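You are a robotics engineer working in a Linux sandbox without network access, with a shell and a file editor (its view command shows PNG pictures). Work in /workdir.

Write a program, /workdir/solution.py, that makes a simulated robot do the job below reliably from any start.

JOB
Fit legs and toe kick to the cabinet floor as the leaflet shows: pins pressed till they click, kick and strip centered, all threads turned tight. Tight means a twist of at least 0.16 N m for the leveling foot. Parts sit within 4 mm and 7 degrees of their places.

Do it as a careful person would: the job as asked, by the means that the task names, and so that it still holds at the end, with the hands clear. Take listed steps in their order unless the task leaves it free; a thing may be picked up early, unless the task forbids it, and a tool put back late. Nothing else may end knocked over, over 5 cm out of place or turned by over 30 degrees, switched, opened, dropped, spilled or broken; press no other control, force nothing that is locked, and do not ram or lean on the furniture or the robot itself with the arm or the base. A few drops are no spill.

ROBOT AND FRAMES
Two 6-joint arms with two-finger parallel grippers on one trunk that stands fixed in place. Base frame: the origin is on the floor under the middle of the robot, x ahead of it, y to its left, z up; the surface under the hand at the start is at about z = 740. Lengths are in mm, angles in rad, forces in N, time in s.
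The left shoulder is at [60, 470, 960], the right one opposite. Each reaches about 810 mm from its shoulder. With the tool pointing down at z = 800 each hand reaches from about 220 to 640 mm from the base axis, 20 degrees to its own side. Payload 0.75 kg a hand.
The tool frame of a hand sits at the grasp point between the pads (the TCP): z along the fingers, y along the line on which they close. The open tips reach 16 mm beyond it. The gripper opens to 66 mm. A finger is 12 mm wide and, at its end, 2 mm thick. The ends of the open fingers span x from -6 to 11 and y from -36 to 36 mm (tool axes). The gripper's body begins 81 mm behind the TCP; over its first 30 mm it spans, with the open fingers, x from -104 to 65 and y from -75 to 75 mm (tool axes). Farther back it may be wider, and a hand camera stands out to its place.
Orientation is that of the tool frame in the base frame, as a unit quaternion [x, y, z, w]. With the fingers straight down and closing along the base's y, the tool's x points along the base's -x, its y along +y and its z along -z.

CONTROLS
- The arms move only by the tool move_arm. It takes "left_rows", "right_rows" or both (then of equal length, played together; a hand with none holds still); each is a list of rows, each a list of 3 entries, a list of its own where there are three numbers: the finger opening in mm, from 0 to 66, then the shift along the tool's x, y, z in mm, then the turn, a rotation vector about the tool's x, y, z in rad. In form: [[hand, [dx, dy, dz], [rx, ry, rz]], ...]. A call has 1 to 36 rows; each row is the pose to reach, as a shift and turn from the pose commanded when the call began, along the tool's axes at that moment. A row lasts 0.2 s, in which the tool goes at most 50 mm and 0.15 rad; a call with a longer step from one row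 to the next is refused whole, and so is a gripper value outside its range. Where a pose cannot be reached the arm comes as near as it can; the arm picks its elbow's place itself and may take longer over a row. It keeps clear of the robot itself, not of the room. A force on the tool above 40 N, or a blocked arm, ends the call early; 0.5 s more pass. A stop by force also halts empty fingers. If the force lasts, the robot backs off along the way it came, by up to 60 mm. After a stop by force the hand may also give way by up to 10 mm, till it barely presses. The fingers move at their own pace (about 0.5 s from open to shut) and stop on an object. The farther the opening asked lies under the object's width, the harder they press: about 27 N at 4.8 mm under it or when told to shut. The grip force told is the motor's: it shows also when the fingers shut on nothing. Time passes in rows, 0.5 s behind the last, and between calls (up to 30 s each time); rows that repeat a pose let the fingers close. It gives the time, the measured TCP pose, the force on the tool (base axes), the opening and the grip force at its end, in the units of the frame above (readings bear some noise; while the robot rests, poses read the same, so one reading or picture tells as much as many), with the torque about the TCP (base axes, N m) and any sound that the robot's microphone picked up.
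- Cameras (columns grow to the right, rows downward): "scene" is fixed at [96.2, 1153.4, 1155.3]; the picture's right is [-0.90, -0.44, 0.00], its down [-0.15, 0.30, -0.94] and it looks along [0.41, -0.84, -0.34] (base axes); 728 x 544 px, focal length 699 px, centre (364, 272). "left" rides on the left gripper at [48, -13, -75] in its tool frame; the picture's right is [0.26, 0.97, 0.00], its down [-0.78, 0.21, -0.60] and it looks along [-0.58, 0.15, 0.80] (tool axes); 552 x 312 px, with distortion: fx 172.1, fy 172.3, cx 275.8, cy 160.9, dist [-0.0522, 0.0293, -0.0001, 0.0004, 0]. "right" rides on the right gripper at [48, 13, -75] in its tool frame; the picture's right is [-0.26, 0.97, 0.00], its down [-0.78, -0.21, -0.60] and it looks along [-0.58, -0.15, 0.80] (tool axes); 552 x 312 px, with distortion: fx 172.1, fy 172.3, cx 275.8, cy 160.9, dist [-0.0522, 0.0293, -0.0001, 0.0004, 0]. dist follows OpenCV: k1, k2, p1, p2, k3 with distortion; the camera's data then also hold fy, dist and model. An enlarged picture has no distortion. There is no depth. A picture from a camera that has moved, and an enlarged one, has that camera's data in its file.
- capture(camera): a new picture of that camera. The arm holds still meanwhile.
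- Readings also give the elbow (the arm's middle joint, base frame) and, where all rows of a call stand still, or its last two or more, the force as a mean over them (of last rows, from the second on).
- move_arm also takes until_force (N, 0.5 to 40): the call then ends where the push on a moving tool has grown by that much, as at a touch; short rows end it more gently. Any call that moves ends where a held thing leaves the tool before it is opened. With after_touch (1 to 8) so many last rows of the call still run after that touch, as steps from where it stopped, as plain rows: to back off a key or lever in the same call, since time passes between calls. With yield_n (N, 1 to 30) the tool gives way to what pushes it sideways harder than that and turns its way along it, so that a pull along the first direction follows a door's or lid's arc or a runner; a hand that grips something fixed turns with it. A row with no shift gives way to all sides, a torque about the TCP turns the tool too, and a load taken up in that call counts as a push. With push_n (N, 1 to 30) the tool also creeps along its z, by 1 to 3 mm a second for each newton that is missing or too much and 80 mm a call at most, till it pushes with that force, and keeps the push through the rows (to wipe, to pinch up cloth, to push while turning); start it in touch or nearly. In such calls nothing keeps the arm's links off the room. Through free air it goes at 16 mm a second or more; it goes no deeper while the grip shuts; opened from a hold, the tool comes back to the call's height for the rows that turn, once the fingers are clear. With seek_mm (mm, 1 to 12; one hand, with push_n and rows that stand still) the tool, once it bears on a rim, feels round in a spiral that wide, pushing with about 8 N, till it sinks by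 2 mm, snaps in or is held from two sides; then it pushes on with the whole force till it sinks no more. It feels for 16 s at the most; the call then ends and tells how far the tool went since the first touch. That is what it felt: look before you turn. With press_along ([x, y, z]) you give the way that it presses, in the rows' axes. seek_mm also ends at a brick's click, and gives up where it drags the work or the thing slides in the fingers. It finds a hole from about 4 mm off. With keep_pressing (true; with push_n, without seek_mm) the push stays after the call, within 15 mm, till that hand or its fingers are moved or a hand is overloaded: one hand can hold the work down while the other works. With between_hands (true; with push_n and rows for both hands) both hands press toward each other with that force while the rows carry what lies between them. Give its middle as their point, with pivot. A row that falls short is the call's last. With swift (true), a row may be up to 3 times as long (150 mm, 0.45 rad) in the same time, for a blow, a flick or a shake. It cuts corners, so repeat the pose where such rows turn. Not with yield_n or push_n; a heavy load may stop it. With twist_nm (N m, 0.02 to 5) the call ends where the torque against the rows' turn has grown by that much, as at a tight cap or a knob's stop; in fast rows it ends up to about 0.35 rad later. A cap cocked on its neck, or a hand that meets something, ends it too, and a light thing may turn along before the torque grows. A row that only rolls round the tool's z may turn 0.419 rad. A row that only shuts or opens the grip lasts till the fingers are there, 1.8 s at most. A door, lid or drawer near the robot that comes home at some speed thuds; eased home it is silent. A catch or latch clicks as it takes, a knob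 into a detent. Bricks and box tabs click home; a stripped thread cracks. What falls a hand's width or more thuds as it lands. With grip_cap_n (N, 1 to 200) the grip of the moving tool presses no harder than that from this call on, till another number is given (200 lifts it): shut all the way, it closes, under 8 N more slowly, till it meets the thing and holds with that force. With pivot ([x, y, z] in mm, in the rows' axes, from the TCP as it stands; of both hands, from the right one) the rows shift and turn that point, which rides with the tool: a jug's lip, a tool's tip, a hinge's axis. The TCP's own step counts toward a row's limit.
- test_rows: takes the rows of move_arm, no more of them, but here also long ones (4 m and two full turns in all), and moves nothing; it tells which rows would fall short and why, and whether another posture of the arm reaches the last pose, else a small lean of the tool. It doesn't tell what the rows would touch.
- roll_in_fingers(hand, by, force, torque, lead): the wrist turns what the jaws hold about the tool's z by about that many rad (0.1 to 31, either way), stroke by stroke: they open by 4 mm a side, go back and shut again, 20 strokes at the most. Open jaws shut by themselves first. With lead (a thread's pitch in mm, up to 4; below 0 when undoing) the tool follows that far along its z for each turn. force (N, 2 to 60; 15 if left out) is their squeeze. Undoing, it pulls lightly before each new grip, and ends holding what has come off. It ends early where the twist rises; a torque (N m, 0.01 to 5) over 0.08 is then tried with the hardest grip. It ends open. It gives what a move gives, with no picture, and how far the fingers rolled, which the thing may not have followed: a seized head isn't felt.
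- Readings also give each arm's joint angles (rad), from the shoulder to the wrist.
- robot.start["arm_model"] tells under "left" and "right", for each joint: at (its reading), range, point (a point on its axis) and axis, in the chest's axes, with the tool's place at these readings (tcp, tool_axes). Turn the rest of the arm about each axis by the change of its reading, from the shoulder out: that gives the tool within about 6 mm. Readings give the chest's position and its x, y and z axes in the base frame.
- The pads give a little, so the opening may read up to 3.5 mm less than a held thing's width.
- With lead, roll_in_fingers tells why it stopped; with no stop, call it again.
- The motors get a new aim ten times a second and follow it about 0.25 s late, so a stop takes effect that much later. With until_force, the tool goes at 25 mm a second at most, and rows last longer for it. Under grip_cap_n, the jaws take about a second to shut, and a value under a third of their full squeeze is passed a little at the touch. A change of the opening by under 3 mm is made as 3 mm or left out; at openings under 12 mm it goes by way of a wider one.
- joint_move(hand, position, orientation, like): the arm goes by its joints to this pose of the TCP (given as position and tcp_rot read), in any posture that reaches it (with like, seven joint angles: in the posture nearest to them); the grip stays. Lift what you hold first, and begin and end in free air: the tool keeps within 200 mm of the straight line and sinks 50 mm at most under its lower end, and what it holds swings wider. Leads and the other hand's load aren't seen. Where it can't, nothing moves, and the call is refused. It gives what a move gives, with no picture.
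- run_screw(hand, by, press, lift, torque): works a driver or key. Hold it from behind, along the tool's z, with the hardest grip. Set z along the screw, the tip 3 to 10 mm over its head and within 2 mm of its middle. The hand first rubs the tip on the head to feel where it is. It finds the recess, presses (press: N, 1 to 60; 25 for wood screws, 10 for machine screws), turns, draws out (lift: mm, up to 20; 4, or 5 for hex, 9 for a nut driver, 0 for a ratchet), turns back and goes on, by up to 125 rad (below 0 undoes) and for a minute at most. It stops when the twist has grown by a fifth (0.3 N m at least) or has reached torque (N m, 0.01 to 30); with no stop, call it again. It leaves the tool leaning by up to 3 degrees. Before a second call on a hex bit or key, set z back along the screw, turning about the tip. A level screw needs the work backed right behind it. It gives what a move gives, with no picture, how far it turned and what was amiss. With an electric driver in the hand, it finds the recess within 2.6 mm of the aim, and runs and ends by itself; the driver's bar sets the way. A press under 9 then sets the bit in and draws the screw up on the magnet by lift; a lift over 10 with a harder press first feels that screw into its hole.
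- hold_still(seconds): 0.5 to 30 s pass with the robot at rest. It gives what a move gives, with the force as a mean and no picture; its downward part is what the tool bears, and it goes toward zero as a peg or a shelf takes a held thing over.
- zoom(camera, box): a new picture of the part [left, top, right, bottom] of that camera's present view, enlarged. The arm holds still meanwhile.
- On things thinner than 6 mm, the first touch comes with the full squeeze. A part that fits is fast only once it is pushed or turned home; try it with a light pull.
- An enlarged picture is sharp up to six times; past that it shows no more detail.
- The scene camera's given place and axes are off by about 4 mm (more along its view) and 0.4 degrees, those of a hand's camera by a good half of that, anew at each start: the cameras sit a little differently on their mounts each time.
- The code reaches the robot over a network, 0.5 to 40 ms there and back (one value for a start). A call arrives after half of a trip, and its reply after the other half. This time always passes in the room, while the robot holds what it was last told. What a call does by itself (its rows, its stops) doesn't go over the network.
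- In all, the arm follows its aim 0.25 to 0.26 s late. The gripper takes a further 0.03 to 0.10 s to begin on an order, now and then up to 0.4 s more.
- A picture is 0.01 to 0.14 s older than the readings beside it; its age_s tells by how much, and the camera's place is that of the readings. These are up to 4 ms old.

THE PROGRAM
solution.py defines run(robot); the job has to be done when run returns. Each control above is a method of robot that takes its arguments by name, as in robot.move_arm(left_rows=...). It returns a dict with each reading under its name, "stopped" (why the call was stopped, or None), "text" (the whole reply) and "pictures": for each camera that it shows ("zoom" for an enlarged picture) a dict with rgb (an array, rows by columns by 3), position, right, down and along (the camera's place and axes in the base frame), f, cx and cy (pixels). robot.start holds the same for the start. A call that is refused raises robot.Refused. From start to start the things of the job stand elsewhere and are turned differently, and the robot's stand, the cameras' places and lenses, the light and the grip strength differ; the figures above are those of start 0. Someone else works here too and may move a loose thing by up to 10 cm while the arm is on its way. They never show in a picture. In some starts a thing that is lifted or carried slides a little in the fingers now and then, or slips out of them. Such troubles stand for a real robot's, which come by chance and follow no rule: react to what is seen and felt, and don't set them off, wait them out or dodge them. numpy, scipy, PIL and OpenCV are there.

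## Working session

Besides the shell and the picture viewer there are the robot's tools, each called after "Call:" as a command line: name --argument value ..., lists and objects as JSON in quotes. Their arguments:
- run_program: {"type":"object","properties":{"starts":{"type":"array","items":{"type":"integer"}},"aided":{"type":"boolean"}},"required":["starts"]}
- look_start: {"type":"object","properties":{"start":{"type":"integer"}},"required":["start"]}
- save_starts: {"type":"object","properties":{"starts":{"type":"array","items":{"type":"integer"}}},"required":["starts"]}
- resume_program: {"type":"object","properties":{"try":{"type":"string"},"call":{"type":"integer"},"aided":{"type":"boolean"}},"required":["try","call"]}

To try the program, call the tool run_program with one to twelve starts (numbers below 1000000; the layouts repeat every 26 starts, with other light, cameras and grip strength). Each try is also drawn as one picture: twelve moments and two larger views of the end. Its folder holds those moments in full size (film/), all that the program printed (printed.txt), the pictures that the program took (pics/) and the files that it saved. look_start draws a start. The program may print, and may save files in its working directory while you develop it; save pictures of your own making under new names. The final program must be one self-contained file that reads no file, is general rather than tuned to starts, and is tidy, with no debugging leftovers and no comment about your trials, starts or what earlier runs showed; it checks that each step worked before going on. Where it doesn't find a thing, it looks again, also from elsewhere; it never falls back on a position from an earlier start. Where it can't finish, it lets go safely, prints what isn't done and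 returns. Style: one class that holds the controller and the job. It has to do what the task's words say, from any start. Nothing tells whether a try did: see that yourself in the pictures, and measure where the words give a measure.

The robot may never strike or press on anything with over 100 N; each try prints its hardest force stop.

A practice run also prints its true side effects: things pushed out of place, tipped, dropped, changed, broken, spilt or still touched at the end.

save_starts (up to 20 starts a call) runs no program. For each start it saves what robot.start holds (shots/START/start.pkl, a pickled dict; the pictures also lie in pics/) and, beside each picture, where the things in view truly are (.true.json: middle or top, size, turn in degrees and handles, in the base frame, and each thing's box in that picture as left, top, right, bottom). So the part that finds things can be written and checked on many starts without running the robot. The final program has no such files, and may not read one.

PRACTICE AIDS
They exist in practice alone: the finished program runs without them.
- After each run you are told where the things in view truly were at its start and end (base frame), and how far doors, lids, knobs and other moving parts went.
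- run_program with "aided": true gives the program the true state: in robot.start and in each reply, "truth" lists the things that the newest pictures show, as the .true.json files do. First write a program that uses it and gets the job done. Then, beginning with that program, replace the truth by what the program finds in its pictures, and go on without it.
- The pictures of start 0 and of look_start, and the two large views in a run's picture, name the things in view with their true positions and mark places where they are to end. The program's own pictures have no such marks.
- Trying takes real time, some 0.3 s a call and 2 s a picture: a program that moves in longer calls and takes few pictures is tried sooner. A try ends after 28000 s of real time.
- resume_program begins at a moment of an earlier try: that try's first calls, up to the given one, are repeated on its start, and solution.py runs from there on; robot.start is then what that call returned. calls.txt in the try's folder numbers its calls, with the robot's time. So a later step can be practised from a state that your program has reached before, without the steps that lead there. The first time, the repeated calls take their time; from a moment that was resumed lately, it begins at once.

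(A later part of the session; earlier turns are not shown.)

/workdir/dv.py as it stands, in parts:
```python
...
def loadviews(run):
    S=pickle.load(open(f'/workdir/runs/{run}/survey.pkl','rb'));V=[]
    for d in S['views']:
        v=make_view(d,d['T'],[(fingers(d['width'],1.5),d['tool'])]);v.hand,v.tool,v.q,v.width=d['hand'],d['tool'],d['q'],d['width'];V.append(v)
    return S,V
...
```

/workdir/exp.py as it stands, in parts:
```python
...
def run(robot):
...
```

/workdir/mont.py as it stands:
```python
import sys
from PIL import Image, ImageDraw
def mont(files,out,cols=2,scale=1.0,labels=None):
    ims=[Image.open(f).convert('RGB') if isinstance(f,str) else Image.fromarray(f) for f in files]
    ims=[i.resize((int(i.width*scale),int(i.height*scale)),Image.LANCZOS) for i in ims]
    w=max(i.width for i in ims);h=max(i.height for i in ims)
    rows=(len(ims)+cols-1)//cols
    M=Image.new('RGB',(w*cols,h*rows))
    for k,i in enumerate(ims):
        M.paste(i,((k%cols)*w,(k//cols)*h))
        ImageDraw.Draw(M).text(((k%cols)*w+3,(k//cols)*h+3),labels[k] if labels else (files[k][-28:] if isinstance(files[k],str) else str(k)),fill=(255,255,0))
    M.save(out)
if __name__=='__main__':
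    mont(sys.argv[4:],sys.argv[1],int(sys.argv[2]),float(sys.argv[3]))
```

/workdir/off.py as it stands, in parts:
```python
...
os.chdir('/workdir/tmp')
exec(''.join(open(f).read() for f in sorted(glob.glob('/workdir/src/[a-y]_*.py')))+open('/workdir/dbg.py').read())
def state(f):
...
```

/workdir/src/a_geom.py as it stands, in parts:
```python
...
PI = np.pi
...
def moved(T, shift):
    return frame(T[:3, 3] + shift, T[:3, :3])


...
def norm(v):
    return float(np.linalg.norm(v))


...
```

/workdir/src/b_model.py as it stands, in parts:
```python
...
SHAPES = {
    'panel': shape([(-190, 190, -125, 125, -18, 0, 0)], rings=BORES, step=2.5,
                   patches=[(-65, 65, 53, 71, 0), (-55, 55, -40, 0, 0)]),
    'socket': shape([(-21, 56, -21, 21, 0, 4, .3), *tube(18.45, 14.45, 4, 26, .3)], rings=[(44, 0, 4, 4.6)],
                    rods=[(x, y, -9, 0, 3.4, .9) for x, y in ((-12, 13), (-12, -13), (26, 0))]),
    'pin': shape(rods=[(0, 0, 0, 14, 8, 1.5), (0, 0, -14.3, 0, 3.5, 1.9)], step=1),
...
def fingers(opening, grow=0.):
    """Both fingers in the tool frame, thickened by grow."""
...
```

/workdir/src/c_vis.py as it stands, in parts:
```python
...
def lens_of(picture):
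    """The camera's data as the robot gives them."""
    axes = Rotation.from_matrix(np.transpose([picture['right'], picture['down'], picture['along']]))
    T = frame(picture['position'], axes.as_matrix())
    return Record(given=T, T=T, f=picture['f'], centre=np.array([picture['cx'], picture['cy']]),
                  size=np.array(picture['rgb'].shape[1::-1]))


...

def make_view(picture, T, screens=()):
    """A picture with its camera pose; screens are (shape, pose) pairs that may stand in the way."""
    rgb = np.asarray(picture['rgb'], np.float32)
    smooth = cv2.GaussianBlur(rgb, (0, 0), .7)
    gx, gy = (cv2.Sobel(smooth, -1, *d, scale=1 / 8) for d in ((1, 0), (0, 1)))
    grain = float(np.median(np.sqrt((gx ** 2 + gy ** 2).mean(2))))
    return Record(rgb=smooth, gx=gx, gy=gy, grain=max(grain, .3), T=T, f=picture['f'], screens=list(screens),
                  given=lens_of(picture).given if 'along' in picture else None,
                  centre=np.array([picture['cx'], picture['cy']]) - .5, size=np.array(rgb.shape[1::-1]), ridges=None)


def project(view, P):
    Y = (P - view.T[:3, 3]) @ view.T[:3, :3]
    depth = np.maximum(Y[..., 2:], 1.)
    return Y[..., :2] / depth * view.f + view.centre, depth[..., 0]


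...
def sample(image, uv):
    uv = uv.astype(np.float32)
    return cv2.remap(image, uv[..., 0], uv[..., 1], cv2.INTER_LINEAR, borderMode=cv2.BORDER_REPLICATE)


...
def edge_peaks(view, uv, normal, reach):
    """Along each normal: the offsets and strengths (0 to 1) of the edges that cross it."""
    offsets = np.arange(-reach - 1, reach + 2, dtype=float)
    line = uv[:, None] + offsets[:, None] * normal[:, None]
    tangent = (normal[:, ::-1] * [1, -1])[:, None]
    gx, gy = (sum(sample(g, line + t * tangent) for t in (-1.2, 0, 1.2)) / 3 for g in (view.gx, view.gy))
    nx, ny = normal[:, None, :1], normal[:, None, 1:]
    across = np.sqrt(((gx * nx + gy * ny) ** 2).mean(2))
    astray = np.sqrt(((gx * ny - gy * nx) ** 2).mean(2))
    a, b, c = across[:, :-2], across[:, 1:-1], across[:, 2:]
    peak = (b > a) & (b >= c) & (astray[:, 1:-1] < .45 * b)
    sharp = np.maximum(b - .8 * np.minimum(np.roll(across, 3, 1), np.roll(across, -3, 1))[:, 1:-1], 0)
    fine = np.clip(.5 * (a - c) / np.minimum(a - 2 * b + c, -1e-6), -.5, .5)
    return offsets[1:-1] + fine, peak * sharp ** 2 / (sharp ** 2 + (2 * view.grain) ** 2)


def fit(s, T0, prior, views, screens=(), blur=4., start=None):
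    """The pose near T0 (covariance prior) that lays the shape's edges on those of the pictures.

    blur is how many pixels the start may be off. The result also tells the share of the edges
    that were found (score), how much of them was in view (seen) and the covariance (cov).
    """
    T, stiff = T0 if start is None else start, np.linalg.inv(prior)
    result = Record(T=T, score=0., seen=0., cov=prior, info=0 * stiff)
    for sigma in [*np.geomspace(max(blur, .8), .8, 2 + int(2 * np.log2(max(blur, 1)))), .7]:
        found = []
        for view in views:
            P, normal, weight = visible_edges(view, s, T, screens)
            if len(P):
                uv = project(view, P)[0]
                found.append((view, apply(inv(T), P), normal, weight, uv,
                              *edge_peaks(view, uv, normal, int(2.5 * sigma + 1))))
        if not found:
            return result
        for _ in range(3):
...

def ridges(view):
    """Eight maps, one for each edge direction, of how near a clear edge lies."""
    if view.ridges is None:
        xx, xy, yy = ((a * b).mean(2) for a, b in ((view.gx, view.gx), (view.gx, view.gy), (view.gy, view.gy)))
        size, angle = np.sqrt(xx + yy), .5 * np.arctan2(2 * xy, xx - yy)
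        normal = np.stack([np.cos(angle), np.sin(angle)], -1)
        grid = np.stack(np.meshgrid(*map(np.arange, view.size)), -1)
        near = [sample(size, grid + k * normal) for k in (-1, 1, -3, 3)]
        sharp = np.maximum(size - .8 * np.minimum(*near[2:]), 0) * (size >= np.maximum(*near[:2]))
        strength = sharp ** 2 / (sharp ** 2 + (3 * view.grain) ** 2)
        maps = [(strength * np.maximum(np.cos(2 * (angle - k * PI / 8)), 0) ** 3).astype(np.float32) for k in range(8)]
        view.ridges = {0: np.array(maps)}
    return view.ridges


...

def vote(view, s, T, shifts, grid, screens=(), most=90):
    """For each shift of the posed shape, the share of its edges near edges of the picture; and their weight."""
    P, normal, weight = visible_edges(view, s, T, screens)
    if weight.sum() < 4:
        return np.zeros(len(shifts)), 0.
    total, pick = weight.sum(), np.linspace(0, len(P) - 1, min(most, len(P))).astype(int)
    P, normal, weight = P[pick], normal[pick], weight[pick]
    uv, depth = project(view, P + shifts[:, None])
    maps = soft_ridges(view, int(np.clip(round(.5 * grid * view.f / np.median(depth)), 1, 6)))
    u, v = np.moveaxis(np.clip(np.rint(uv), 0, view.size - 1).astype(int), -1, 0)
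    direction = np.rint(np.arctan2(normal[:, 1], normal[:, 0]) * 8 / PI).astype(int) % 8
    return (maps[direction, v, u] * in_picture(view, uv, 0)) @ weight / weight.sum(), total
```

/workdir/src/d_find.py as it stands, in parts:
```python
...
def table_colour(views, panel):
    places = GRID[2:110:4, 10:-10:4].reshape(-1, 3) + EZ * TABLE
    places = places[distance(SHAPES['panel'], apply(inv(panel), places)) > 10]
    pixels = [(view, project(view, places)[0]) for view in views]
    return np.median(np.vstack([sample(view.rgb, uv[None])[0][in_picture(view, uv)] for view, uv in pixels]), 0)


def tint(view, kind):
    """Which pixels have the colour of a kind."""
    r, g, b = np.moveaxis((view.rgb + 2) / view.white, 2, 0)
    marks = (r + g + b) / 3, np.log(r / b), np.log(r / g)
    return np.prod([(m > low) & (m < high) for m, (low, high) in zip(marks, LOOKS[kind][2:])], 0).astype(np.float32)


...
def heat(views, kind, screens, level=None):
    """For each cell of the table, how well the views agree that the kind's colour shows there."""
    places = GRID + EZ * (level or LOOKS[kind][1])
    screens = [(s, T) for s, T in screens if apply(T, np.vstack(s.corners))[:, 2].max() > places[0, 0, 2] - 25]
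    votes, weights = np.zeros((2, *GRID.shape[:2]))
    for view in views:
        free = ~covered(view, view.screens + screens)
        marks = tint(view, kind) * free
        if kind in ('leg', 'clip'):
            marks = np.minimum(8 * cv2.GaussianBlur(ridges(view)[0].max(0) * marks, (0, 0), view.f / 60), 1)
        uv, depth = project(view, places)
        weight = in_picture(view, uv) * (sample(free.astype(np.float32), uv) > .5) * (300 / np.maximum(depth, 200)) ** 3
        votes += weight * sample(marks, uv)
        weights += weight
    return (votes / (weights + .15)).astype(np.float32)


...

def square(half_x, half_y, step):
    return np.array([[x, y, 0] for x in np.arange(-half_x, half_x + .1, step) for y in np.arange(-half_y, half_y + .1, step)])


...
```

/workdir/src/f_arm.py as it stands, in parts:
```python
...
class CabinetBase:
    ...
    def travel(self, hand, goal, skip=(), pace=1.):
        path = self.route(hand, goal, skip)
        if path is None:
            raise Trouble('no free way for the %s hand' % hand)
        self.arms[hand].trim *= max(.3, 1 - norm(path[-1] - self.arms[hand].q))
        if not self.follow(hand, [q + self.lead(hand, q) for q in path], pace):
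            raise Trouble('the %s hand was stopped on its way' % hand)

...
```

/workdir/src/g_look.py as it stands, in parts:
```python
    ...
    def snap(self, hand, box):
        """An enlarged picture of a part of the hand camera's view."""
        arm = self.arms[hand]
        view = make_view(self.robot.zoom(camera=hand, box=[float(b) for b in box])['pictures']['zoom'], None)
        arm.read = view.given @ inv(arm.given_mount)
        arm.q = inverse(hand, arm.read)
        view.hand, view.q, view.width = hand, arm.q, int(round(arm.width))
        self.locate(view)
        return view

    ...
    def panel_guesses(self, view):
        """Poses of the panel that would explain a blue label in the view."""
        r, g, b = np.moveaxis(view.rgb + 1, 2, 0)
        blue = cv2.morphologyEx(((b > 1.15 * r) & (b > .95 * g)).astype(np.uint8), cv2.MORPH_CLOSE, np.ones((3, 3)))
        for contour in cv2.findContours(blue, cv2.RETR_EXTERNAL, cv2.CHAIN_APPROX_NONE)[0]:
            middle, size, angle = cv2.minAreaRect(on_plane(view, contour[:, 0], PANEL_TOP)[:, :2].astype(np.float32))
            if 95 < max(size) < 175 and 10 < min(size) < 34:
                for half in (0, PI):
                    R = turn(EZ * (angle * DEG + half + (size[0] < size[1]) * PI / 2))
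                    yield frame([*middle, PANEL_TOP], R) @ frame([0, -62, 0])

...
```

Call:
run_program --starts '[9,10,3]'

```text
start 9: the program ran to its end; ended at 152 s after 98 calls; force stops 1, the hardest at 40 N; side effects: leg kick is still touched; picture: runs/027_start9/film.png
truly, at the start (base frame, mm): cabinet floor panel middle [403.0, 156.0, 749.0], turned -89.0 degrees; leg socket middle [305.0, 434.0, 757.0], turned -15.0 degrees; square leg middle [558.0, -119.0, 791.0], turned -73.0 degrees; leg socket middle [324.0, 732.0, 757.0], turned -77.0 degrees; square leg middle [537.0, -301.0, 791.0], turned -61.0 degrees; leg socket middle [663.0, 492.0, 757.0], turned 25.0 degrees; square leg middle [374.0, -107.0, 791.0], turned 158.0 degrees; leg socket middle [497.0, 501.0, 757.0], turned 0.0 degrees; square leg middle [586.0, -51.0, 791.0], turned 122.0 degrees; toe kick clip middle [401.0, 517.0, 754.0], turned 110.0 degrees; toe kick clip middle [542.0, 687.0, 754.0], turned -15.0 degrees; toe kick middle [659.0, 150.0, 786.0], turned -97.0 degrees; sealing strip middle [571.0, 181.0, 748.0], turned -87.0 degrees; locking pin middle [317.0, 629.0, 748.0], turned 178.0 degrees; leveling foot middle [406.0, -310.0, 752.0], turned 83.0 degrees; locking pin middle [293.0, 574.0, 748.0], turned 133.0 degrees
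truly, at the end (base frame, mm): cabinet floor panel middle [403.0, 156.0, 749.0], turned -89.0 degrees; leg socket middle [305.0, 434.0, 757.0], turned -15.0 degrees; square leg middle [558.0, -119.0, 791.0], turned -73.0 degrees; leg socket middle [324.0, 732.0, 757.0], turned -77.0 degrees; square leg middle [537.0, -301.0, 791.0], turned -61.0 degrees; leg socket middle [663.0, 492.0, 757.0], turned 25.0 degrees; square leg middle [374.0, -107.0, 791.0], turned 158.0 degrees; leg socket middle [497.0, 501.0, 757.0], turned 0.0 degrees; square leg middle [586.0, -51.0, 791.0], turned 122.0 degrees; toe kick clip middle [401.0, 517.0, 754.0], turned 110.0 degrees; toe kick clip middle [542.0, 687.0, 754.0], turned -15.0 degrees; toe kick middle [647.0, 152.0, 825.0], turned -97.0 degrees; sealing strip middle [571.0, 181.0, 748.0], turned -87.0 degrees; locking pin middle [317.0, 629.0, 748.0], turned 178.0 degrees; leveling foot middle [406.0, -310.0, 752.0], turned 83.0 degrees; locking pin middle [293.0, 574.0, 748.0], turned 133.0 degrees

start 10: the program ran to its end; ended at 153 s after 98 calls; force stops 0; side effects: none; picture: runs/027_start10/film.png
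truly, at the start (base frame, mm): cabinet floor panel middle [397.0, 163.0, 749.0], turned -90.0 degrees; leg socket middle [333.0, 425.0, 757.0], turned 168.0 degrees; square leg middle [510.0, -100.0, 791.0], turned 0.0 degrees; leg socket middle [309.0, 523.0, 757.0], turned 19.0 degrees; square leg middle [476.0, -230.0, 791.0], turned 113.0 degrees; leg socket middle [500.0, 422.0, 757.0], turned 24.0 degrees; square leg middle [377.0, -200.0, 791.0], turned -120.0 degrees; leg socket middle [450.0, 712.0, 757.0], turned 73.0 degrees; square leg middle [323.0, -273.0, 791.0], turned 68.0 degrees; toe kick clip middle [679.0, 446.0, 754.0], turned 156.0 degrees; toe kick clip middle [618.0, 634.0, 754.0], turned -146.0 degrees; toe kick middle [611.0, 174.0, 786.0], turned -97.0 degrees; sealing strip middle [685.0, 197.0, 748.0], turned 88.0 degrees; locking pin middle [435.0, 563.0, 748.0], turned -157.0 degrees; leveling foot middle [308.0, -84.0, 752.0], turned 158.0 degrees; locking pin middle [618.0, 466.0, 748.0], turned -122.0 degrees
truly, at the end (base frame, mm): cabinet floor panel middle [397.0, 163.0, 749.0], turned -90.0 degrees; leg socket middle [333.0, 425.0, 757.0], turned 168.0 degrees; square leg middle [510.0, -100.0, 791.0], turned 0.0 degrees; leg socket middle [309.0, 523.0, 757.0], turned 19.0 degrees; square leg middle [476.0, -230.0, 791.0], turned 113.0 degrees; leg socket middle [500.0, 422.0, 757.0], turned 24.0 degrees; square leg middle [377.0, -200.0, 791.0], turned -120.0 degrees; leg socket middle [450.0, 712.0, 757.0], turned 73.0 degrees; square leg middle [323.0, -273.0, 791.0], turned 68.0 degrees; toe kick clip middle [679.0, 446.0, 754.0], turned 156.0 degrees; toe kick clip middle [618.0, 634.0, 754.0], turned -146.0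 degrees; toe kick middle [590.0, 211.0, 760.0], turned -92.0 degrees; sealing strip middle [685.0, 197.0, 748.0], turned 88.0 degrees; locking pin middle [435.0, 563.0, 748.0], turned -157.0 degrees; leveling foot middle [308.0, -84.0, 752.0], turned 158.0 degrees; locking pin middle [618.0, 466.0, 748.0], turned -122.0 degrees

start 3: the program ran to its end; ended at 175 s after 121 calls; force stops 0; side effects: leg seal is still touched; picture: runs/027_start3/film.png
truly, at the start (base frame, mm): cabinet floor panel middle [408.0, 102.0, 749.0], turned -94.0 degrees; leg socket middle [307.0, 358.0, 757.0], turned -12.0 degrees; square leg middle [315.0, -163.0, 791.0], turned -155.0 degrees; leg socket middle [344.0, 426.0, 757.0], turned 1.0 degrees; square leg middle [510.0, -146.0, 791.0], turned 163.0 degrees; leg socket middle [487.0, 373.0, 757.0], turned -37.0 degrees; square leg middle [504.0, -284.0, 791.0], turned -51.0 degrees; leg socket middle [463.0, 632.0, 757.0], turned 22.0 degrees; square leg middle [298.0, -260.0, 791.0], turned -24.0 degrees; toe kick clip middle [679.0, 465.0, 754.0], turned 158.0 degrees; toe kick clip middle [724.0, 341.0, 754.0], turned -5.0 degrees; toe kick middle [660.0, 89.0, 786.0], turned -91.0 degrees; sealing strip middle [607.0, 170.0, 748.0], turned -90.0 degrees; locking pin middle [578.0, 636.0, 748.0], turned -171.0 degrees; leveling foot middle [439.0, -429.0, 752.0], turned -22.0 degrees; locking pin middle [447.0, 478.0, 748.0], turned -154.0 degrees
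truly, at the end (base frame, mm): cabinet floor panel middle [408.0, 102.0, 749.0], turned -94.0 degrees; leg socket middle [307.0, 358.0, 757.0], turned -12.0 degrees; square leg middle [315.0, -163.0, 791.0], turned -155.0 degrees; leg socket middle [344.0, 426.0, 757.0], turned 1.0 degrees; square leg middle [510.0, -146.0, 791.0], turned 163.0 degrees; leg socket middle [487.0, 373.0, 757.0], turned -37.0 degrees; square leg middle [504.0, -284.0, 791.0], turned -51.0 degrees; leg socket middle [463.0, 632.0, 757.0], turned 22.0 degrees; square leg middle [298.0, -260.0, 791.0], turned -24.0 degrees; toe kick clip middle [679.0, 465.0, 754.0], turned 158.0 degrees; toe kick clip middle [724.0, 341.0, 754.0], turned -5.0 degrees; toe kick middle [398.0, 104.0, 798.0], turned -94.0 degrees; sealing strip middle [607.0, 169.0, 791.0], turned -91.0 degrees; locking pin middle [578.0, 636.0, 748.0], turned -171.0 degrees; leveling foot middle [439.0, -429.0, 752.0], turned -22.0 degrees; locking pin middle [447.0, 478.0, 748.0], turned -154.0 degrees
```

```bash
cd /workdir && for s in 9 10 3; do echo == $s; cut -c1-230 runs/027_start$s/log.txt | awk '/STATE/{p=1} p' | grep -v '^  File\|^    '; done; python3 mont.py tmp/m.jpg 3 0.55 runs/027_start9/kick?.jpg runs/027_start10/kick?.jpg runs/027_start3/kick?.jpg
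```

```text
== 9
[ 392 #78] STATE survey
[ 392 #78] [('platform', 0.0), ('panel', 0.0), ('kick', 0.74), ('stand', 0.0), ('leaflet', 0.89), ('strip', 0.96), ('block', 0.94), ('pin', 0.78), ('pin', 0.74), ('pin', 0.73), ('pin', 0.72), ('socket', 0.84), ('socket', 0.78), ('
[ 392 #78] kick left 10.1 lean -16.0 [40.  0. 72.] tilt -20.0
[ 402 #81]   fit kick 0.93 158 [-3.2  0.7 -1.6  0.  -0.   0. ] sd [10 20 12  6  7  1]
[ 412 #84] settle [ 0.9 -1.6  3.2] trim [ -1.   4. -18.  -3.   7.   3.]
[ 413 #85] before [-0.9  1.6 -3.2 -0.2  0.2  0.1] [-11.3   3.7   1.7] [ 9.  5. -2.]
[ 416 #86] set_fingers 0 -> 11.6
[ 416 #86] shut 11.6 [-1.1  0.6 -4.5 -0.   0.3  0.2] [-13.3   4.5   1.5] [5. 5. 4.]
[ 421 #88] up 4 11.6 [ 4.2 -1.5 14.7 -0.3 -0.9 -0.2] [10.5 -3.1 -2.4] [12. 10.  0.] None
[ 425 #89] up 8 11.6 [ 0.5  0.6  3.4  0.2 -0.1 -0.1] [22.1 -7.8 -5.6] [15. 11. -1.] None
[ 428 #90] up 12 11.6 [ 3.3 -0.7 16.9 -0.2 -0.5  0.1] [17.2 -6.  -4.4] [13. 13. -7.] None
[ 431 #91] up 16 11.6 [ 2.4 -1.  20.  -0.1 -0.3 -0. ] [ 1.8 -0.6 -3.2] [  3. -10.   5.] None
[ 435 #92] up 20 11.6 [ 1.2 -0.1 15.5  0.1  0.  -0.2] [22.  -7.8 -4.8] [23. 13. -3.] None
[ 439 #93] up 24 11.6 [ 0.5  0.9 22.9  0.4  0.5 -0.2] [ 4.  -1.4 -5.8] [-5. -8.  5.] None
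[ 443 #94] up 28 11.6 [ 0.8 -0.  25.3  0.2  0.2 -0.5] [20.6 -6.5 -4.6] [23. 11. -6.] None
[ 450 #97]   fit kick 0.95 59 [ 1.   0.4 -0.2 -0.3  0.7 -0.3] sd [51  3 22  3 25  5]
[ 450 #97] held 0.95 [ 1.   0.4 -0.2 -0.3  0.7 -0.3]
[ 455 #98] TEXT move_arm stops so far: 1, the hardest at 40 N | stopped in row 4 (left hand): the force on the tool passed its limit at 40 N (the readings are from after the stop); the commanded pose is now the measured one
[ 455 #98] Traceback (most recent call last):
<run_path>.Trouble: the left hand was stopped on its way

[ 455 #98] MB 1005
== 10
[ 393 #78] STATE survey
[ 393 #78] [('platform', 0.0), ('panel', 0.0), ('kick', 0.79), ('stand', 0.0), ('leaflet', 0.89), ('strip', 0.96), ('block', 0.96), ('pin', 0.83), ('pin', 0.8), ('pin', 0.79), ('pin', 0.75), ('socket', 0.82), ('socket', 0.82), ('s
[ 394 #78] kick left 2.06 lean -6.0 [ 0.  0. 72.] tilt -15.0
[ 403 #81]   fit kick 0.97 156 [-3.   0.3 -0.1 -0.1 -0.  -0.2] sd [11 50 11  6  7  1]
[ 411 #84] settle [-1.7  0.9 -3.5] trim [-1. -3.  4. -2. -2. -2.]
[ 412 #85] before [ 1.7 -0.9  3.5 -0.1 -0.2  0.1] [-0.9  0.9  3.1] [17. 15. -6.]
[ 415 #86] set_fingers 0 -> 11.8
[ 415 #86] shut 11.8 [ 1.  -1.3  2.2 -0.4 -0.  -0.2] [ 2.1 -0.6  5.6] [  5.  53. -13.]
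[ 420 #88] up 4 11.5 [ 1.4  0.2  4.2  0.3 -0.3 -0.2] [ 5.8 -3.  -6.1] [-10. -14.   3.] None
[ 423 #89] up 8 11.5 [-2.   1.5  1.6  0.4  0.5 -0.2] [20.8 -8.7 -3.6] [10.  6.  0.] None
[ 426 #90] up 12 11.5 [-1.6  0.6  6.9  0.2  0.4 -0.3] [ 3.8 -1.7 -6.6] [  2. -12.   1.] None
[ 431 #91] up 16 11.5 [-0.1  1.5 12.5  0.2 -0.1 -0.2] [20.9 -9.4 -4.5] [ 0. 20. -8.] None
[ 434 #92] up 20 11.5 [-0.6  1.3 18.   0.1  0.1 -0.4] [-1.2 -0.3 -6.2] [  1. -21.   5.] None
[ 438 #93] up 24 11.5 [-1.1  1.4 22.2  0.1  0.3 -0.4] [-3.3  1.1 -5.2] [-11. -16.   6.] None
[ 441 #94] up 28 11.5 [-0.3  2.  24.8  0.4  0.1 -0.3] [ 4.4 -1.9 -5.1] [-11.  -2.   1.] None
[ 448 #97]   fit kick 0.9 33 [-0.3 -0.2  3.4 -0.1  0.4 -0. ] sd [57 11 28  8 35  6]
[ 448 #97] held 0.9 [-0.3 -0.2  3.4 -0.1  0.4 -0. ]
[ 455 #98] TEXT move_arm stopped in row 5 (left hand): the held thing left the tool; the commanded pose is now the measured one
[ 455 #98] Traceback (most recent call last):
<run_path>.Trouble: the left hand was stopped on its way

[ 455 #98] MB 1020
== 3
[ 391 #78] STATE survey
[ 391 #78] [('platform', 0.0), ('panel', 0.0), ('kick', 0.75), ('stand', 0.0), ('leaflet', 0.77), ('strip', 0.95), ('block', 0.93), ('pin', 0.76), ('pin', 0.75), ('pin', 0.74), ('pin', 0.74), ('socket', 0.78), ('socket', 0.77), ('
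[ 391 #78] kick left 11.78 lean -16.0 [40.  0. 72.] tilt -35.0
[ 400 #81]   fit kick 0.84 227 [ 1.6 -1.5  0.1 -0.2  0.3  0.2] sd [ 2 40 14  6  2  1]
[ 406 #83] settle [-0.   0.5 -0.2] trim [ -0.  -0. -11.  -2.   4.   1.]
[ 407 #84] before [ 0.  -0.5  0.1 -0.2 -0.   0.1] [-11.5   3.1   1.7] [ 5. -4.  2.]
[ 411 #85] set_fingers 0 -> 11.5
[ 411 #85] shut 11.5 [-0.4 -3.5  0.2 -0.4 -0.1  0. ] [ 0.4 -0.   2.6] [-10. -10.  13.]
[ 417 #87] up 4 11.5 [-0.1  0.3  3.5  0.3 -0.1 -0.5] [-1.3  0.3 -7.2] [ 0. -5.  7.] None
[ 419 #88] up 8 11.5 [-0.2 -0.   6.1  0.2  0.2 -0.3] [19.5 -7.5 -5.3] [25.  8. -7.] None
[ 421 #89] up 12 11.5 [-0.4  0.6  8.2  0.2  0.1 -0.1] [21.7 -8.6 -5.4] [  8.  16. -10.] None
[ 424 #90] up 16 11.5 [-0.1  1.  15.   0.3  0.  -0.3] [-0.5  0.1 -6.5] [-5. -7.  7.] None
[ 427 #91] up 20 11.5 [-0.8  1.1 16.5  0.2  0.1 -0.1] [22.9 -7.5 -6.9] [24.  9. -7.] None
[ 431 #92] up 24 11.5 [-0.5  1.2 20.7  0.4  0.  -0.1] [ 0.9 -0.5 -7. ] [-4. -6.  6.] None
[ 434 #93] up 28 11.5 [ 0.6 -0.1 29.2  0.1 -0.2 -0.3] [-1.6  0.7 -5.4] [ 2. -9.  4.] None
[ 440 #96]   fit kick 0.94 83 [-2.9  0.2  2.1 -0.2 -0.8 -0.6] sd [45  3 30  2 22  5]
[ 440 #96] held 0.94 [-2.9  0.2  2.1 -0.2 -0.8 -0.6]
[ 456 #99]   fit kick 0.87 82 [ 0.6 -0.1  0.   0.1  0.4 -0. ] sd [32  3 18  2 19  4]
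[ 468 #102] set_fingers 26.0 -> 25.5
[ 471 #103] strip left 1.55 lean 4.0 [0. 0. 9.] tilt 15.0
[ 488 #107]   fit strip 0.91 166 [ 0.3 -0.1  0.1  0.  -0.1  0.1] sd [ 1 49  8  5  6  1]
[ 491 #108] settle [ 0.7 -0.9 -0.2] trim [  0.  -7.  13.   6. -11.  -5.]
[ 492 #109] before [-0.7  0.8  0.2  0.2 -0.  -0.2] [-3.6  2.9  2.6] [14. 11. -3.]
[ 495 #110] set_fingers 0 -> 18.5
[ 495 #110] shut 18.5 [ 0.3 -0.3  0.1 -0.2 -0.3 -0.2] [ 4.3 -1.5  4.2] [ 31.  24. -10.]
[ 502 #112] up 4 18.5 [-0.   0.   3.8 -0.1 -0.1 -0. ] [ 8.6 -4.7 -6.1] [  7. -18.   1.] None
[ 506 #113] up 8 18.5 [ 1.3 -1.   9.3 -0.2 -0.4 -0.1] [ 9.8 -4.9 -6.1] [-11. -13.   2.] None
[ 509 #114] up 12 18.5 [-0.8  0.  11.1 -0.1 -0.1 -0.1] [13.8 -6.4 -6.3] [-10. -16.   9.] None
[ 512 #115] up 16 18.5 [-1.2  0.2 12.5 -0.   0.1 -0.2] [ 4.9 -2.1 -5.4] [-6. -1.  4.] None
[ 516 #116] up 20 18.5 [-0.8 -0.1 18.7 -0.1  0.  -0.4] [ 3.8 -2.5 -5.1] [-12. -12.   2.] None
[ 520 #117] up 24 18.5 [-1.4  0.  22.6 -0.1  0.  -0.3] [ 1.6  0.  -5.5] [-10. -10.   1.] None
[ 524 #118] up 28 18.5 [-0.7  0.  23.8 -0.1 -0.2 -0.2] [ 2.9 -1.4 -5.3] [ -8. -14.   4.] None
[ 529 #121]   fit strip 0.94 71 [-0.3 -0.1 -1.1  0.   0.3 -0.2] sd [39  2 13  8 11  4]
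[ 529 #121] held 0.94 [-0.3 -0.1 -1.1  0.   0.3 -0.2]
[ 529 #121] MB 1014
```

View /workdir/tmp/m.jpg

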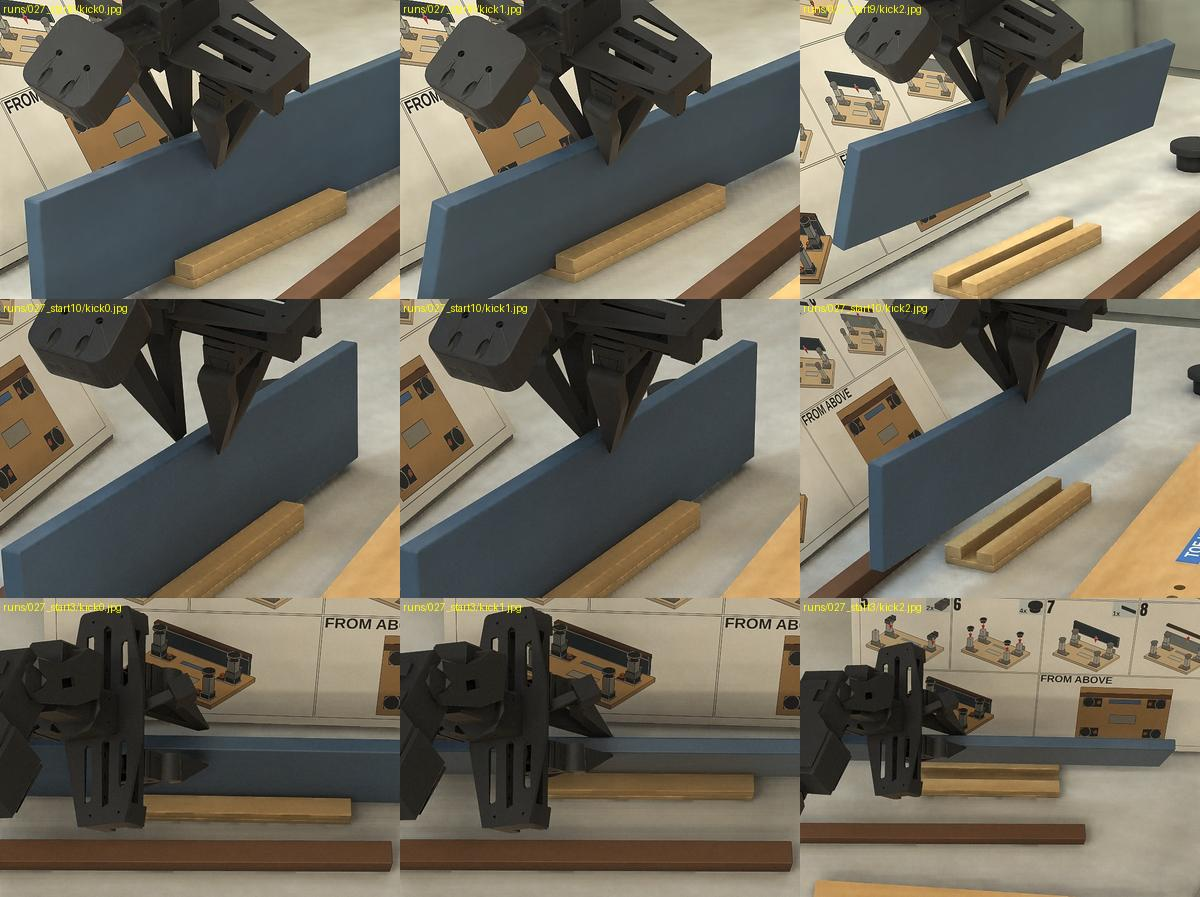

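```bash
cd /workdir && ls runs/027_start10 runs/027_start10/film; tail -4 runs/027_start10/calls.txt | cut -c1-900;  tail -2 runs/027_start9/calls.txt | cut -c1-900
```

```text
runs/027_start10:
calls.txt
film
film.png
kick0.jpg
kick1.jpg
kick2.jpg
log.txt
moves.pkl
ov
pics
printed.txt
replies.txt
solution.py
survey.state

runs/027_start10/film:
00_0s.png
01_12s.png
02_28s.png
03_34s.png
04_45s.png
05_58s.png
06_70s.png
07_85s.png
08_96s.png
09_102s.png
10_140s.png
11_153s.png
95 151.1 s move_arm
96 151.1 s zoom
97 151.2 s zoom
98 153.0 s move_arm
97 150.3 s zoom
98 151.6 s move_arm
```

```bash
cd /workdir
python3 - <<'E'
import pickle,numpy as np
np.set_printoptions(suppress=True,precision=2,linewidth=200)
import glob
def load(f):
    f=open(f,'rb');L=[]
    while 1:
        try:L.append(pickle.load(f))
        except EOFError:return L
for s in (9,10):
    L=load(f'runs/027_start{s}/moves.pkl');n,h,P,q,F,tq,r,o=L[-1];print(s,n,L[-2][3]);print(np.array(P)[:7],q,F)
A=[]
for f in glob.glob('runs/02*/moves.pkl'):
    for n,h,P,q,F,tq,r,o in load(f):
        if r: A.append((q[2],np.linalg.norm(F)))
A=np.array(A)
for lo in np.arange(.3,1.5,.1):
    m=(A[:,0]>lo)&(A[:,0]<lo+.1)
    if m.any(): print(round(lo,1),m.sum(),np.percentile(A[m,1],[50,90,100]))
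E
```

```text
9 98 [0.33 1.1  0.39 0.32 1.3  1.72]
[[0.33 1.03 0.42 0.32 1.31 1.72]
 [0.33 0.95 0.43 0.31 1.37 1.74]
 [0.36 0.84 0.61 0.32 1.32 1.78]
 [0.39 0.73 0.79 0.33 1.27 1.81]
 [0.42 0.62 0.98 0.33 1.23 1.85]
 [0.45 0.51 1.16 0.34 1.18 1.88]
 [0.47 0.4  1.35 0.34 1.13 1.92]] [0.34 1.1  0.46 0.31 1.34 1.74] [-6.5  2.4 -3.3]
10 98 [0.42 1.01 0.58 0.21 1.38 1.9 ]
[[0.42 1.   0.46 0.21 1.48 1.92]
 [0.42 1.03 0.33 0.2  1.58 1.92]
 [0.44 1.   0.37 0.19 1.58 1.81]
 [0.46 0.98 0.41 0.17 1.57 1.71]
 [0.48 0.96 0.45 0.16 1.57 1.61]
 [0.49 0.94 0.49 0.14 1.56 1.5 ]
 [0.51 0.92 0.53 0.13 1.56 1.4 ]] [0.46 1.02 0.4  0.17 1.59 1.69] [-12.3   6.3  -1.9]
0.3 4 [12.24 16.2  17.58]
0.4 6 [13.35 18.57 21.55]
0.5 31 [14.12 23.83 25.07]
0.6 50 [ 7.24 16.98 23.35]
0.7 70 [ 6.25 16.44 28.83]
0.8 53 [ 3.97 13.11 15.34]
0.9 16 [13.52 15.2  16.08]
1.0 39 [11.02 20.49 35.84]
1.1 42 [ 4.29 13.41 15.6 ]
1.2 23 [ 8.43 17.13 18.56]
1.3 59 [ 4.6  10.48 13.03]
1.4 34 [ 3.56  7.04 10.99]
```

```bash
cd /workdir && cp -r src tmp/src_ctx3 && python3 - <<'E'
def sub(f,*pairs):
    f='/workdir/src/'+f;s=open(f).read()
    for a,b in zip(pairs[::2],pairs[1::2]):
        assert s.count(a)==1,(f,s.count(a),a)
        s=s.replace(a,b)
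    open(f,'w').write(s)
def between(f,a,b):
    s=open('/workdir/src/'+f).read();i=s.index(a);return s[i:s.index(b,i)] if b else s[i:]
open('/workdir/ed.py','w').write('''def sub(f,*pairs):
    f='/workdir/src/'+f;s=open(f).read()
    for a,b in zip(pairs[::2],pairs[1::2]):
        assert s.count(a)==1,(f,s.count(a),a)
        s=s.replace(a,b)
    open(f,'w').write(s)
def between(f,a,b):
    s=open('/workdir/src/'+f).read();i=s.index(a);return s[i:s.index(b,i)] if b else s[i:]
''')
sub('c_vis.py',between('c_vis.py','def make_view','def project'),'''def make_view(picture):
    """A picture to work with. Its pose T and its screens, (shape, pose) pairs in the way, are set by the caller."""
    lens = lens_of(picture)
    return Record(rgb=np.asarray(picture['rgb'], np.uint8), given=lens.T, T=lens.T, f=lens.f, centre=lens.centre - .5,
                  size=lens.size, screens=[], token=object())


def recent(count):
    """Keep what a function gave for the views that it was last asked about."""
    def wrap(function):
        kept = {}

        def cached(view, *args):
            key = (view.token, *args)
            kept[key] = kept.pop(key) if key in kept else function(view, *args)
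            if len(kept) > count:
                del kept[next(iter(kept))]
            return kept[key]
        return cached
    return wrap


def smoothed(view):
    return cv2.GaussianBlur(view.rgb.astype(np.float32), (0, 0), .7)


@recent(4)
def gradients(view):
    """The picture's slopes along its columns and rows, and their size in its grain."""
    image = smoothed(view)
    gx, gy = (cv2.Sobel(image, -1, *d, scale=1 / 8) for d in ((1, 0), (0, 1)))
    return gx, gy, max(float(np.median(np.sqrt((gx[::2, ::2] ** 2 + gy[::2, ::2] ** 2).mean(2)))), .3)


''',
'''    gx, gy = (sum(sample(g, line + t * tangent) for t in (-1.2, 0, 1.2)) / 3 for g in (view.gx, view.gy))
''','''    *slopes, grain = gradients(view)
    gx, gy = (sum(sample(g, line + t * tangent) for t in (-1.2, 0, 1.2)) / 3 for g in slopes)
''','(2 * view.grain) ** 2','(2 * grain) ** 2',
between('c_vis.py','def ridges','def vote'),'''@recent(60)
def ridges(view):
    """For each pixel, how clear an edge runs through it and in which direction, both from 0 to 255."""
    gx, gy, grain = gradients(view)
    xx, xy, yy = ((a * b).mean(2) for a, b in ((gx, gx), (gx, gy), (gy, gy)))
    size, angle = np.sqrt(xx + yy), .5 * np.arctan2(2 * xy, xx - yy)
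    normal = np.stack([np.cos(angle), np.sin(angle)], -1)
    grid = np.stack(np.meshgrid(*map(np.arange, view.size)), -1)
    near = [sample(size, grid + k * normal) for k in (-1, 1, -3, 3)]
    sharp = np.maximum(size - .8 * np.minimum(*near[2:]), 0) * (size >= np.maximum(*near[:2]))
    return np.uint8(255 * sharp ** 2 / (sharp ** 2 + (3 * grain) ** 2)), np.uint8(angle % PI / PI * 255)


@recent(16)
def soft_ridges(view, radius):
    """Eight maps, one for each edge direction, of how near a clear edge lies, from 0 to 255."""
    strength, angle = ridges(view)
    shares = np.float32(np.maximum(np.cos(2 * PI * (np.arange(256) / 255 - np.arange(8)[:, None] / 8)), 0) ** 3)
    return np.uint8([np.minimum(cv2.GaussianBlur(strength * share[angle], (0, 0), radius) * 2.5 * radius, 255)
                     for share in shares])


''','@ weight / weight.sum(), total','@ weight / weight.sum() / 255, total')
sub('d_find.py','sample(view.rgb, uv[None])','sample(smoothed(view), uv[None])','(view.rgb + 2) / view.white','(smoothed(view) + 2) / view.white',
'8 * cv2.GaussianBlur(ridges(view)[0].max(0) * marks, (0, 0), view.f / 60)','cv2.GaussianBlur(ridges(view)[0] * marks, (0, 0), view.f / 60) / 34',
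between('d_find.py','    found = []\n    for T in poses:','def square'),'''    shares, weights = np.zeros((len(poses), len(shifts))), np.full((len(poses), 1), 8.)
    for view in views:
        for k, T in enumerate(poses):
            share, weight = vote(view, SHAPES[kind], T, shifts, grid, screens)
            shares[k] += share * weight
            weights[k] += weight
    found = [(share.max(), moved(T, shifts[share.argmax()])) for T, share in zip(poses, shares / weights)]
    return sorted(found, key=lambda pair: -pair[0])


''')
sub('g_look.py',"['pictures']['zoom'], None)\n        arm.read","['pictures']['zoom'])\n        arm.read","['pictures']['zoom'], None)\n        view.T","['pictures']['zoom'])\n        view.T",'view.rgb + 1','smoothed(view) + 1')
E
cat t2.py; cat t3.py | head -30; ls runs/*/survey.pkl
```

```text
exec(open('dv.py').read())
import time
NM={'leg socket':'socket','square leg':'leg','toe kick clip':'clip','toe kick':'kick','sealing strip':'strip','locking pin':'pin','leveling foot':'foot'}
def detect(S,V):
  for hand in SIDE:
    W=[v for v in V if v.hand==hand];w=table_colour(W,S['panel'])
    for v in W: v.white=w
  things=[Record(kind='panel',T=S['panel'],score=1,seen=0)];tt=[]
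  for kind in('kick','strip','block'):
    t0=time.time();t=find_bar(kind,V,screens_of(things),TABLE+6*(kind=='kick'));tt.append(time.time()-t0)
    if t.score>0: things.append(t)
    if kind=='kick':
      things.append(Record(kind='stand',T=moved(t.T,-6*EZ),score=1,seen=0))
      t0=time.time();things.append(find_leaflet(V,t.T[:3,3],screens_of(things)));tt.append(time.time()-t0)
  for kind in('pin','socket','foot','clip','leg'):
    t0=time.time();things+=find_parts(kind,V,things,LOOKS[kind][0]);tt.append(time.time()-t0)
  return things,tt
for run in sys.argv[1:]:
  S,V=loadviews(run);things,tt=detect(S,V);TR=truth(run.split('start')[1]);print(run,np.round(tt))
  o={}
  for t in things:
    m=middle_of(t);c=[u for u in TR if NM.get(u['name'])==t.kind];u=min(c,key=lambda u:norm(u['centre']-m)) if c else None
    d=m-u['centre'] if u else m
    o.setdefault(t.kind,[]).append('%.2f(%s)'%(t.score,'%.0f,%.0f'%tuple(d[:2] if norm(d)<20 else m[:2])))
  print('  ',' '.join(k+':'+' '.join(v) for k,v in o.items()))
  pickle.dump([vars(t) for t in things],open(f'runs/{run}/things.pkl','wb'))
exec(open('dv.py').read())
NM={'leg socket':'socket','square leg':'leg','toe kick clip':'clip','toe kick':'kick','sealing strip':'strip','locking pin':'pin','leveling foot':'foot','cabinet floor panel':'panel'}
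for run in sys.argv[1:]:
  things=[Record(**t) for t in pickle.load(open(f'runs/{run}/things.pkl','rb'))];TR=truth(run.split('start')[1]);o={}
  for t in things[1:]:
    m=middle_of(t);c=[u for u in TR if NM.get(u['name'])==t.kind];u=min(c,key=lambda u:norm(u['centre']-m)) if c else None
    d=m-u['centre'] if u else m
    o.setdefault(t.kind,[]).append('%.2f(%s)'%(getattr(t,'score',1),'%.0f,%.0f'%tuple(d[:2] if norm(d)<20 else m[:2])))
  print(run,' '.join(k+':'+' '.join(v) for k,v in o.items() if k!='stand'))
runs/011_start0/survey.pkl
runs/011_start10/survey.pkl
runs/011_start2/survey.pkl
runs/011_start5/survey.pkl
runs/012_start1/survey.pkl
runs/012_start3/survey.pkl
runs/012_start4/survey.pkl
runs/012_start7/survey.pkl
runs/013_start0/survey.pkl
runs/013_start10/survey.pkl
runs/013_start2/survey.pkl
runs/013_start5/survey.pkl
```

```bash
cd /workdir && python3 - <<'E'
s=open('dv.py').read()
s=s.replace("v=make_view(d,d['T'],[(fingers(d['width'],1.5),d['tool'])]);","v=make_view({**d,'position':d['T'][:3,3],'right':d['T'][:3,0],'down':d['T'][:3,1],'along':d['T'][:3,2]});v.screens=[(fingers(d['width'],1.5),d['tool'])];")
open('dv.py','w').write(s)
E
(/usr/bin/time -v python3 t2.py 013_start10 012_start3 2>&1 | grep -v '^\s[A-Z]' ; true) | cut -c1-600; python3 - <<'E'
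import subprocess,resource
subprocess.run('python3 t2.py 013_start5',shell=True,cwd='/workdir');print(resource.getrusage(resource.RUSAGE_CHILDREN).ru_maxrss//1024)
E
```

```text
bash: line 140: /usr/bin/time: No such file or directory
013_start5 [ 2.  2.  3.  2.  3. 16.  2. 10.  5.]
   panel:1.00(392,96) kick:0.74(4,11) stand:1.00(639,110) leaflet:0.80(780,62) strip:0.95(2,10) block:0.89(436,519) pin:0.74(-4,3) 0.74(-2,5) 0.72(500,466) 0.71(670,508) socket:0.78(-3,6) 0.77(-5,2) 0.74(-6,6) 0.72(-3,5) foot:0.89(536,-162) 0.88(4,8) 0.87(622,-130) 0.84(727,-263) clip:0.70(-4,9) 0.67(-3,9) leg:0.69(7,13) 0.66(6,12) 0.65(6,8) 0.64(4,11)
252
```

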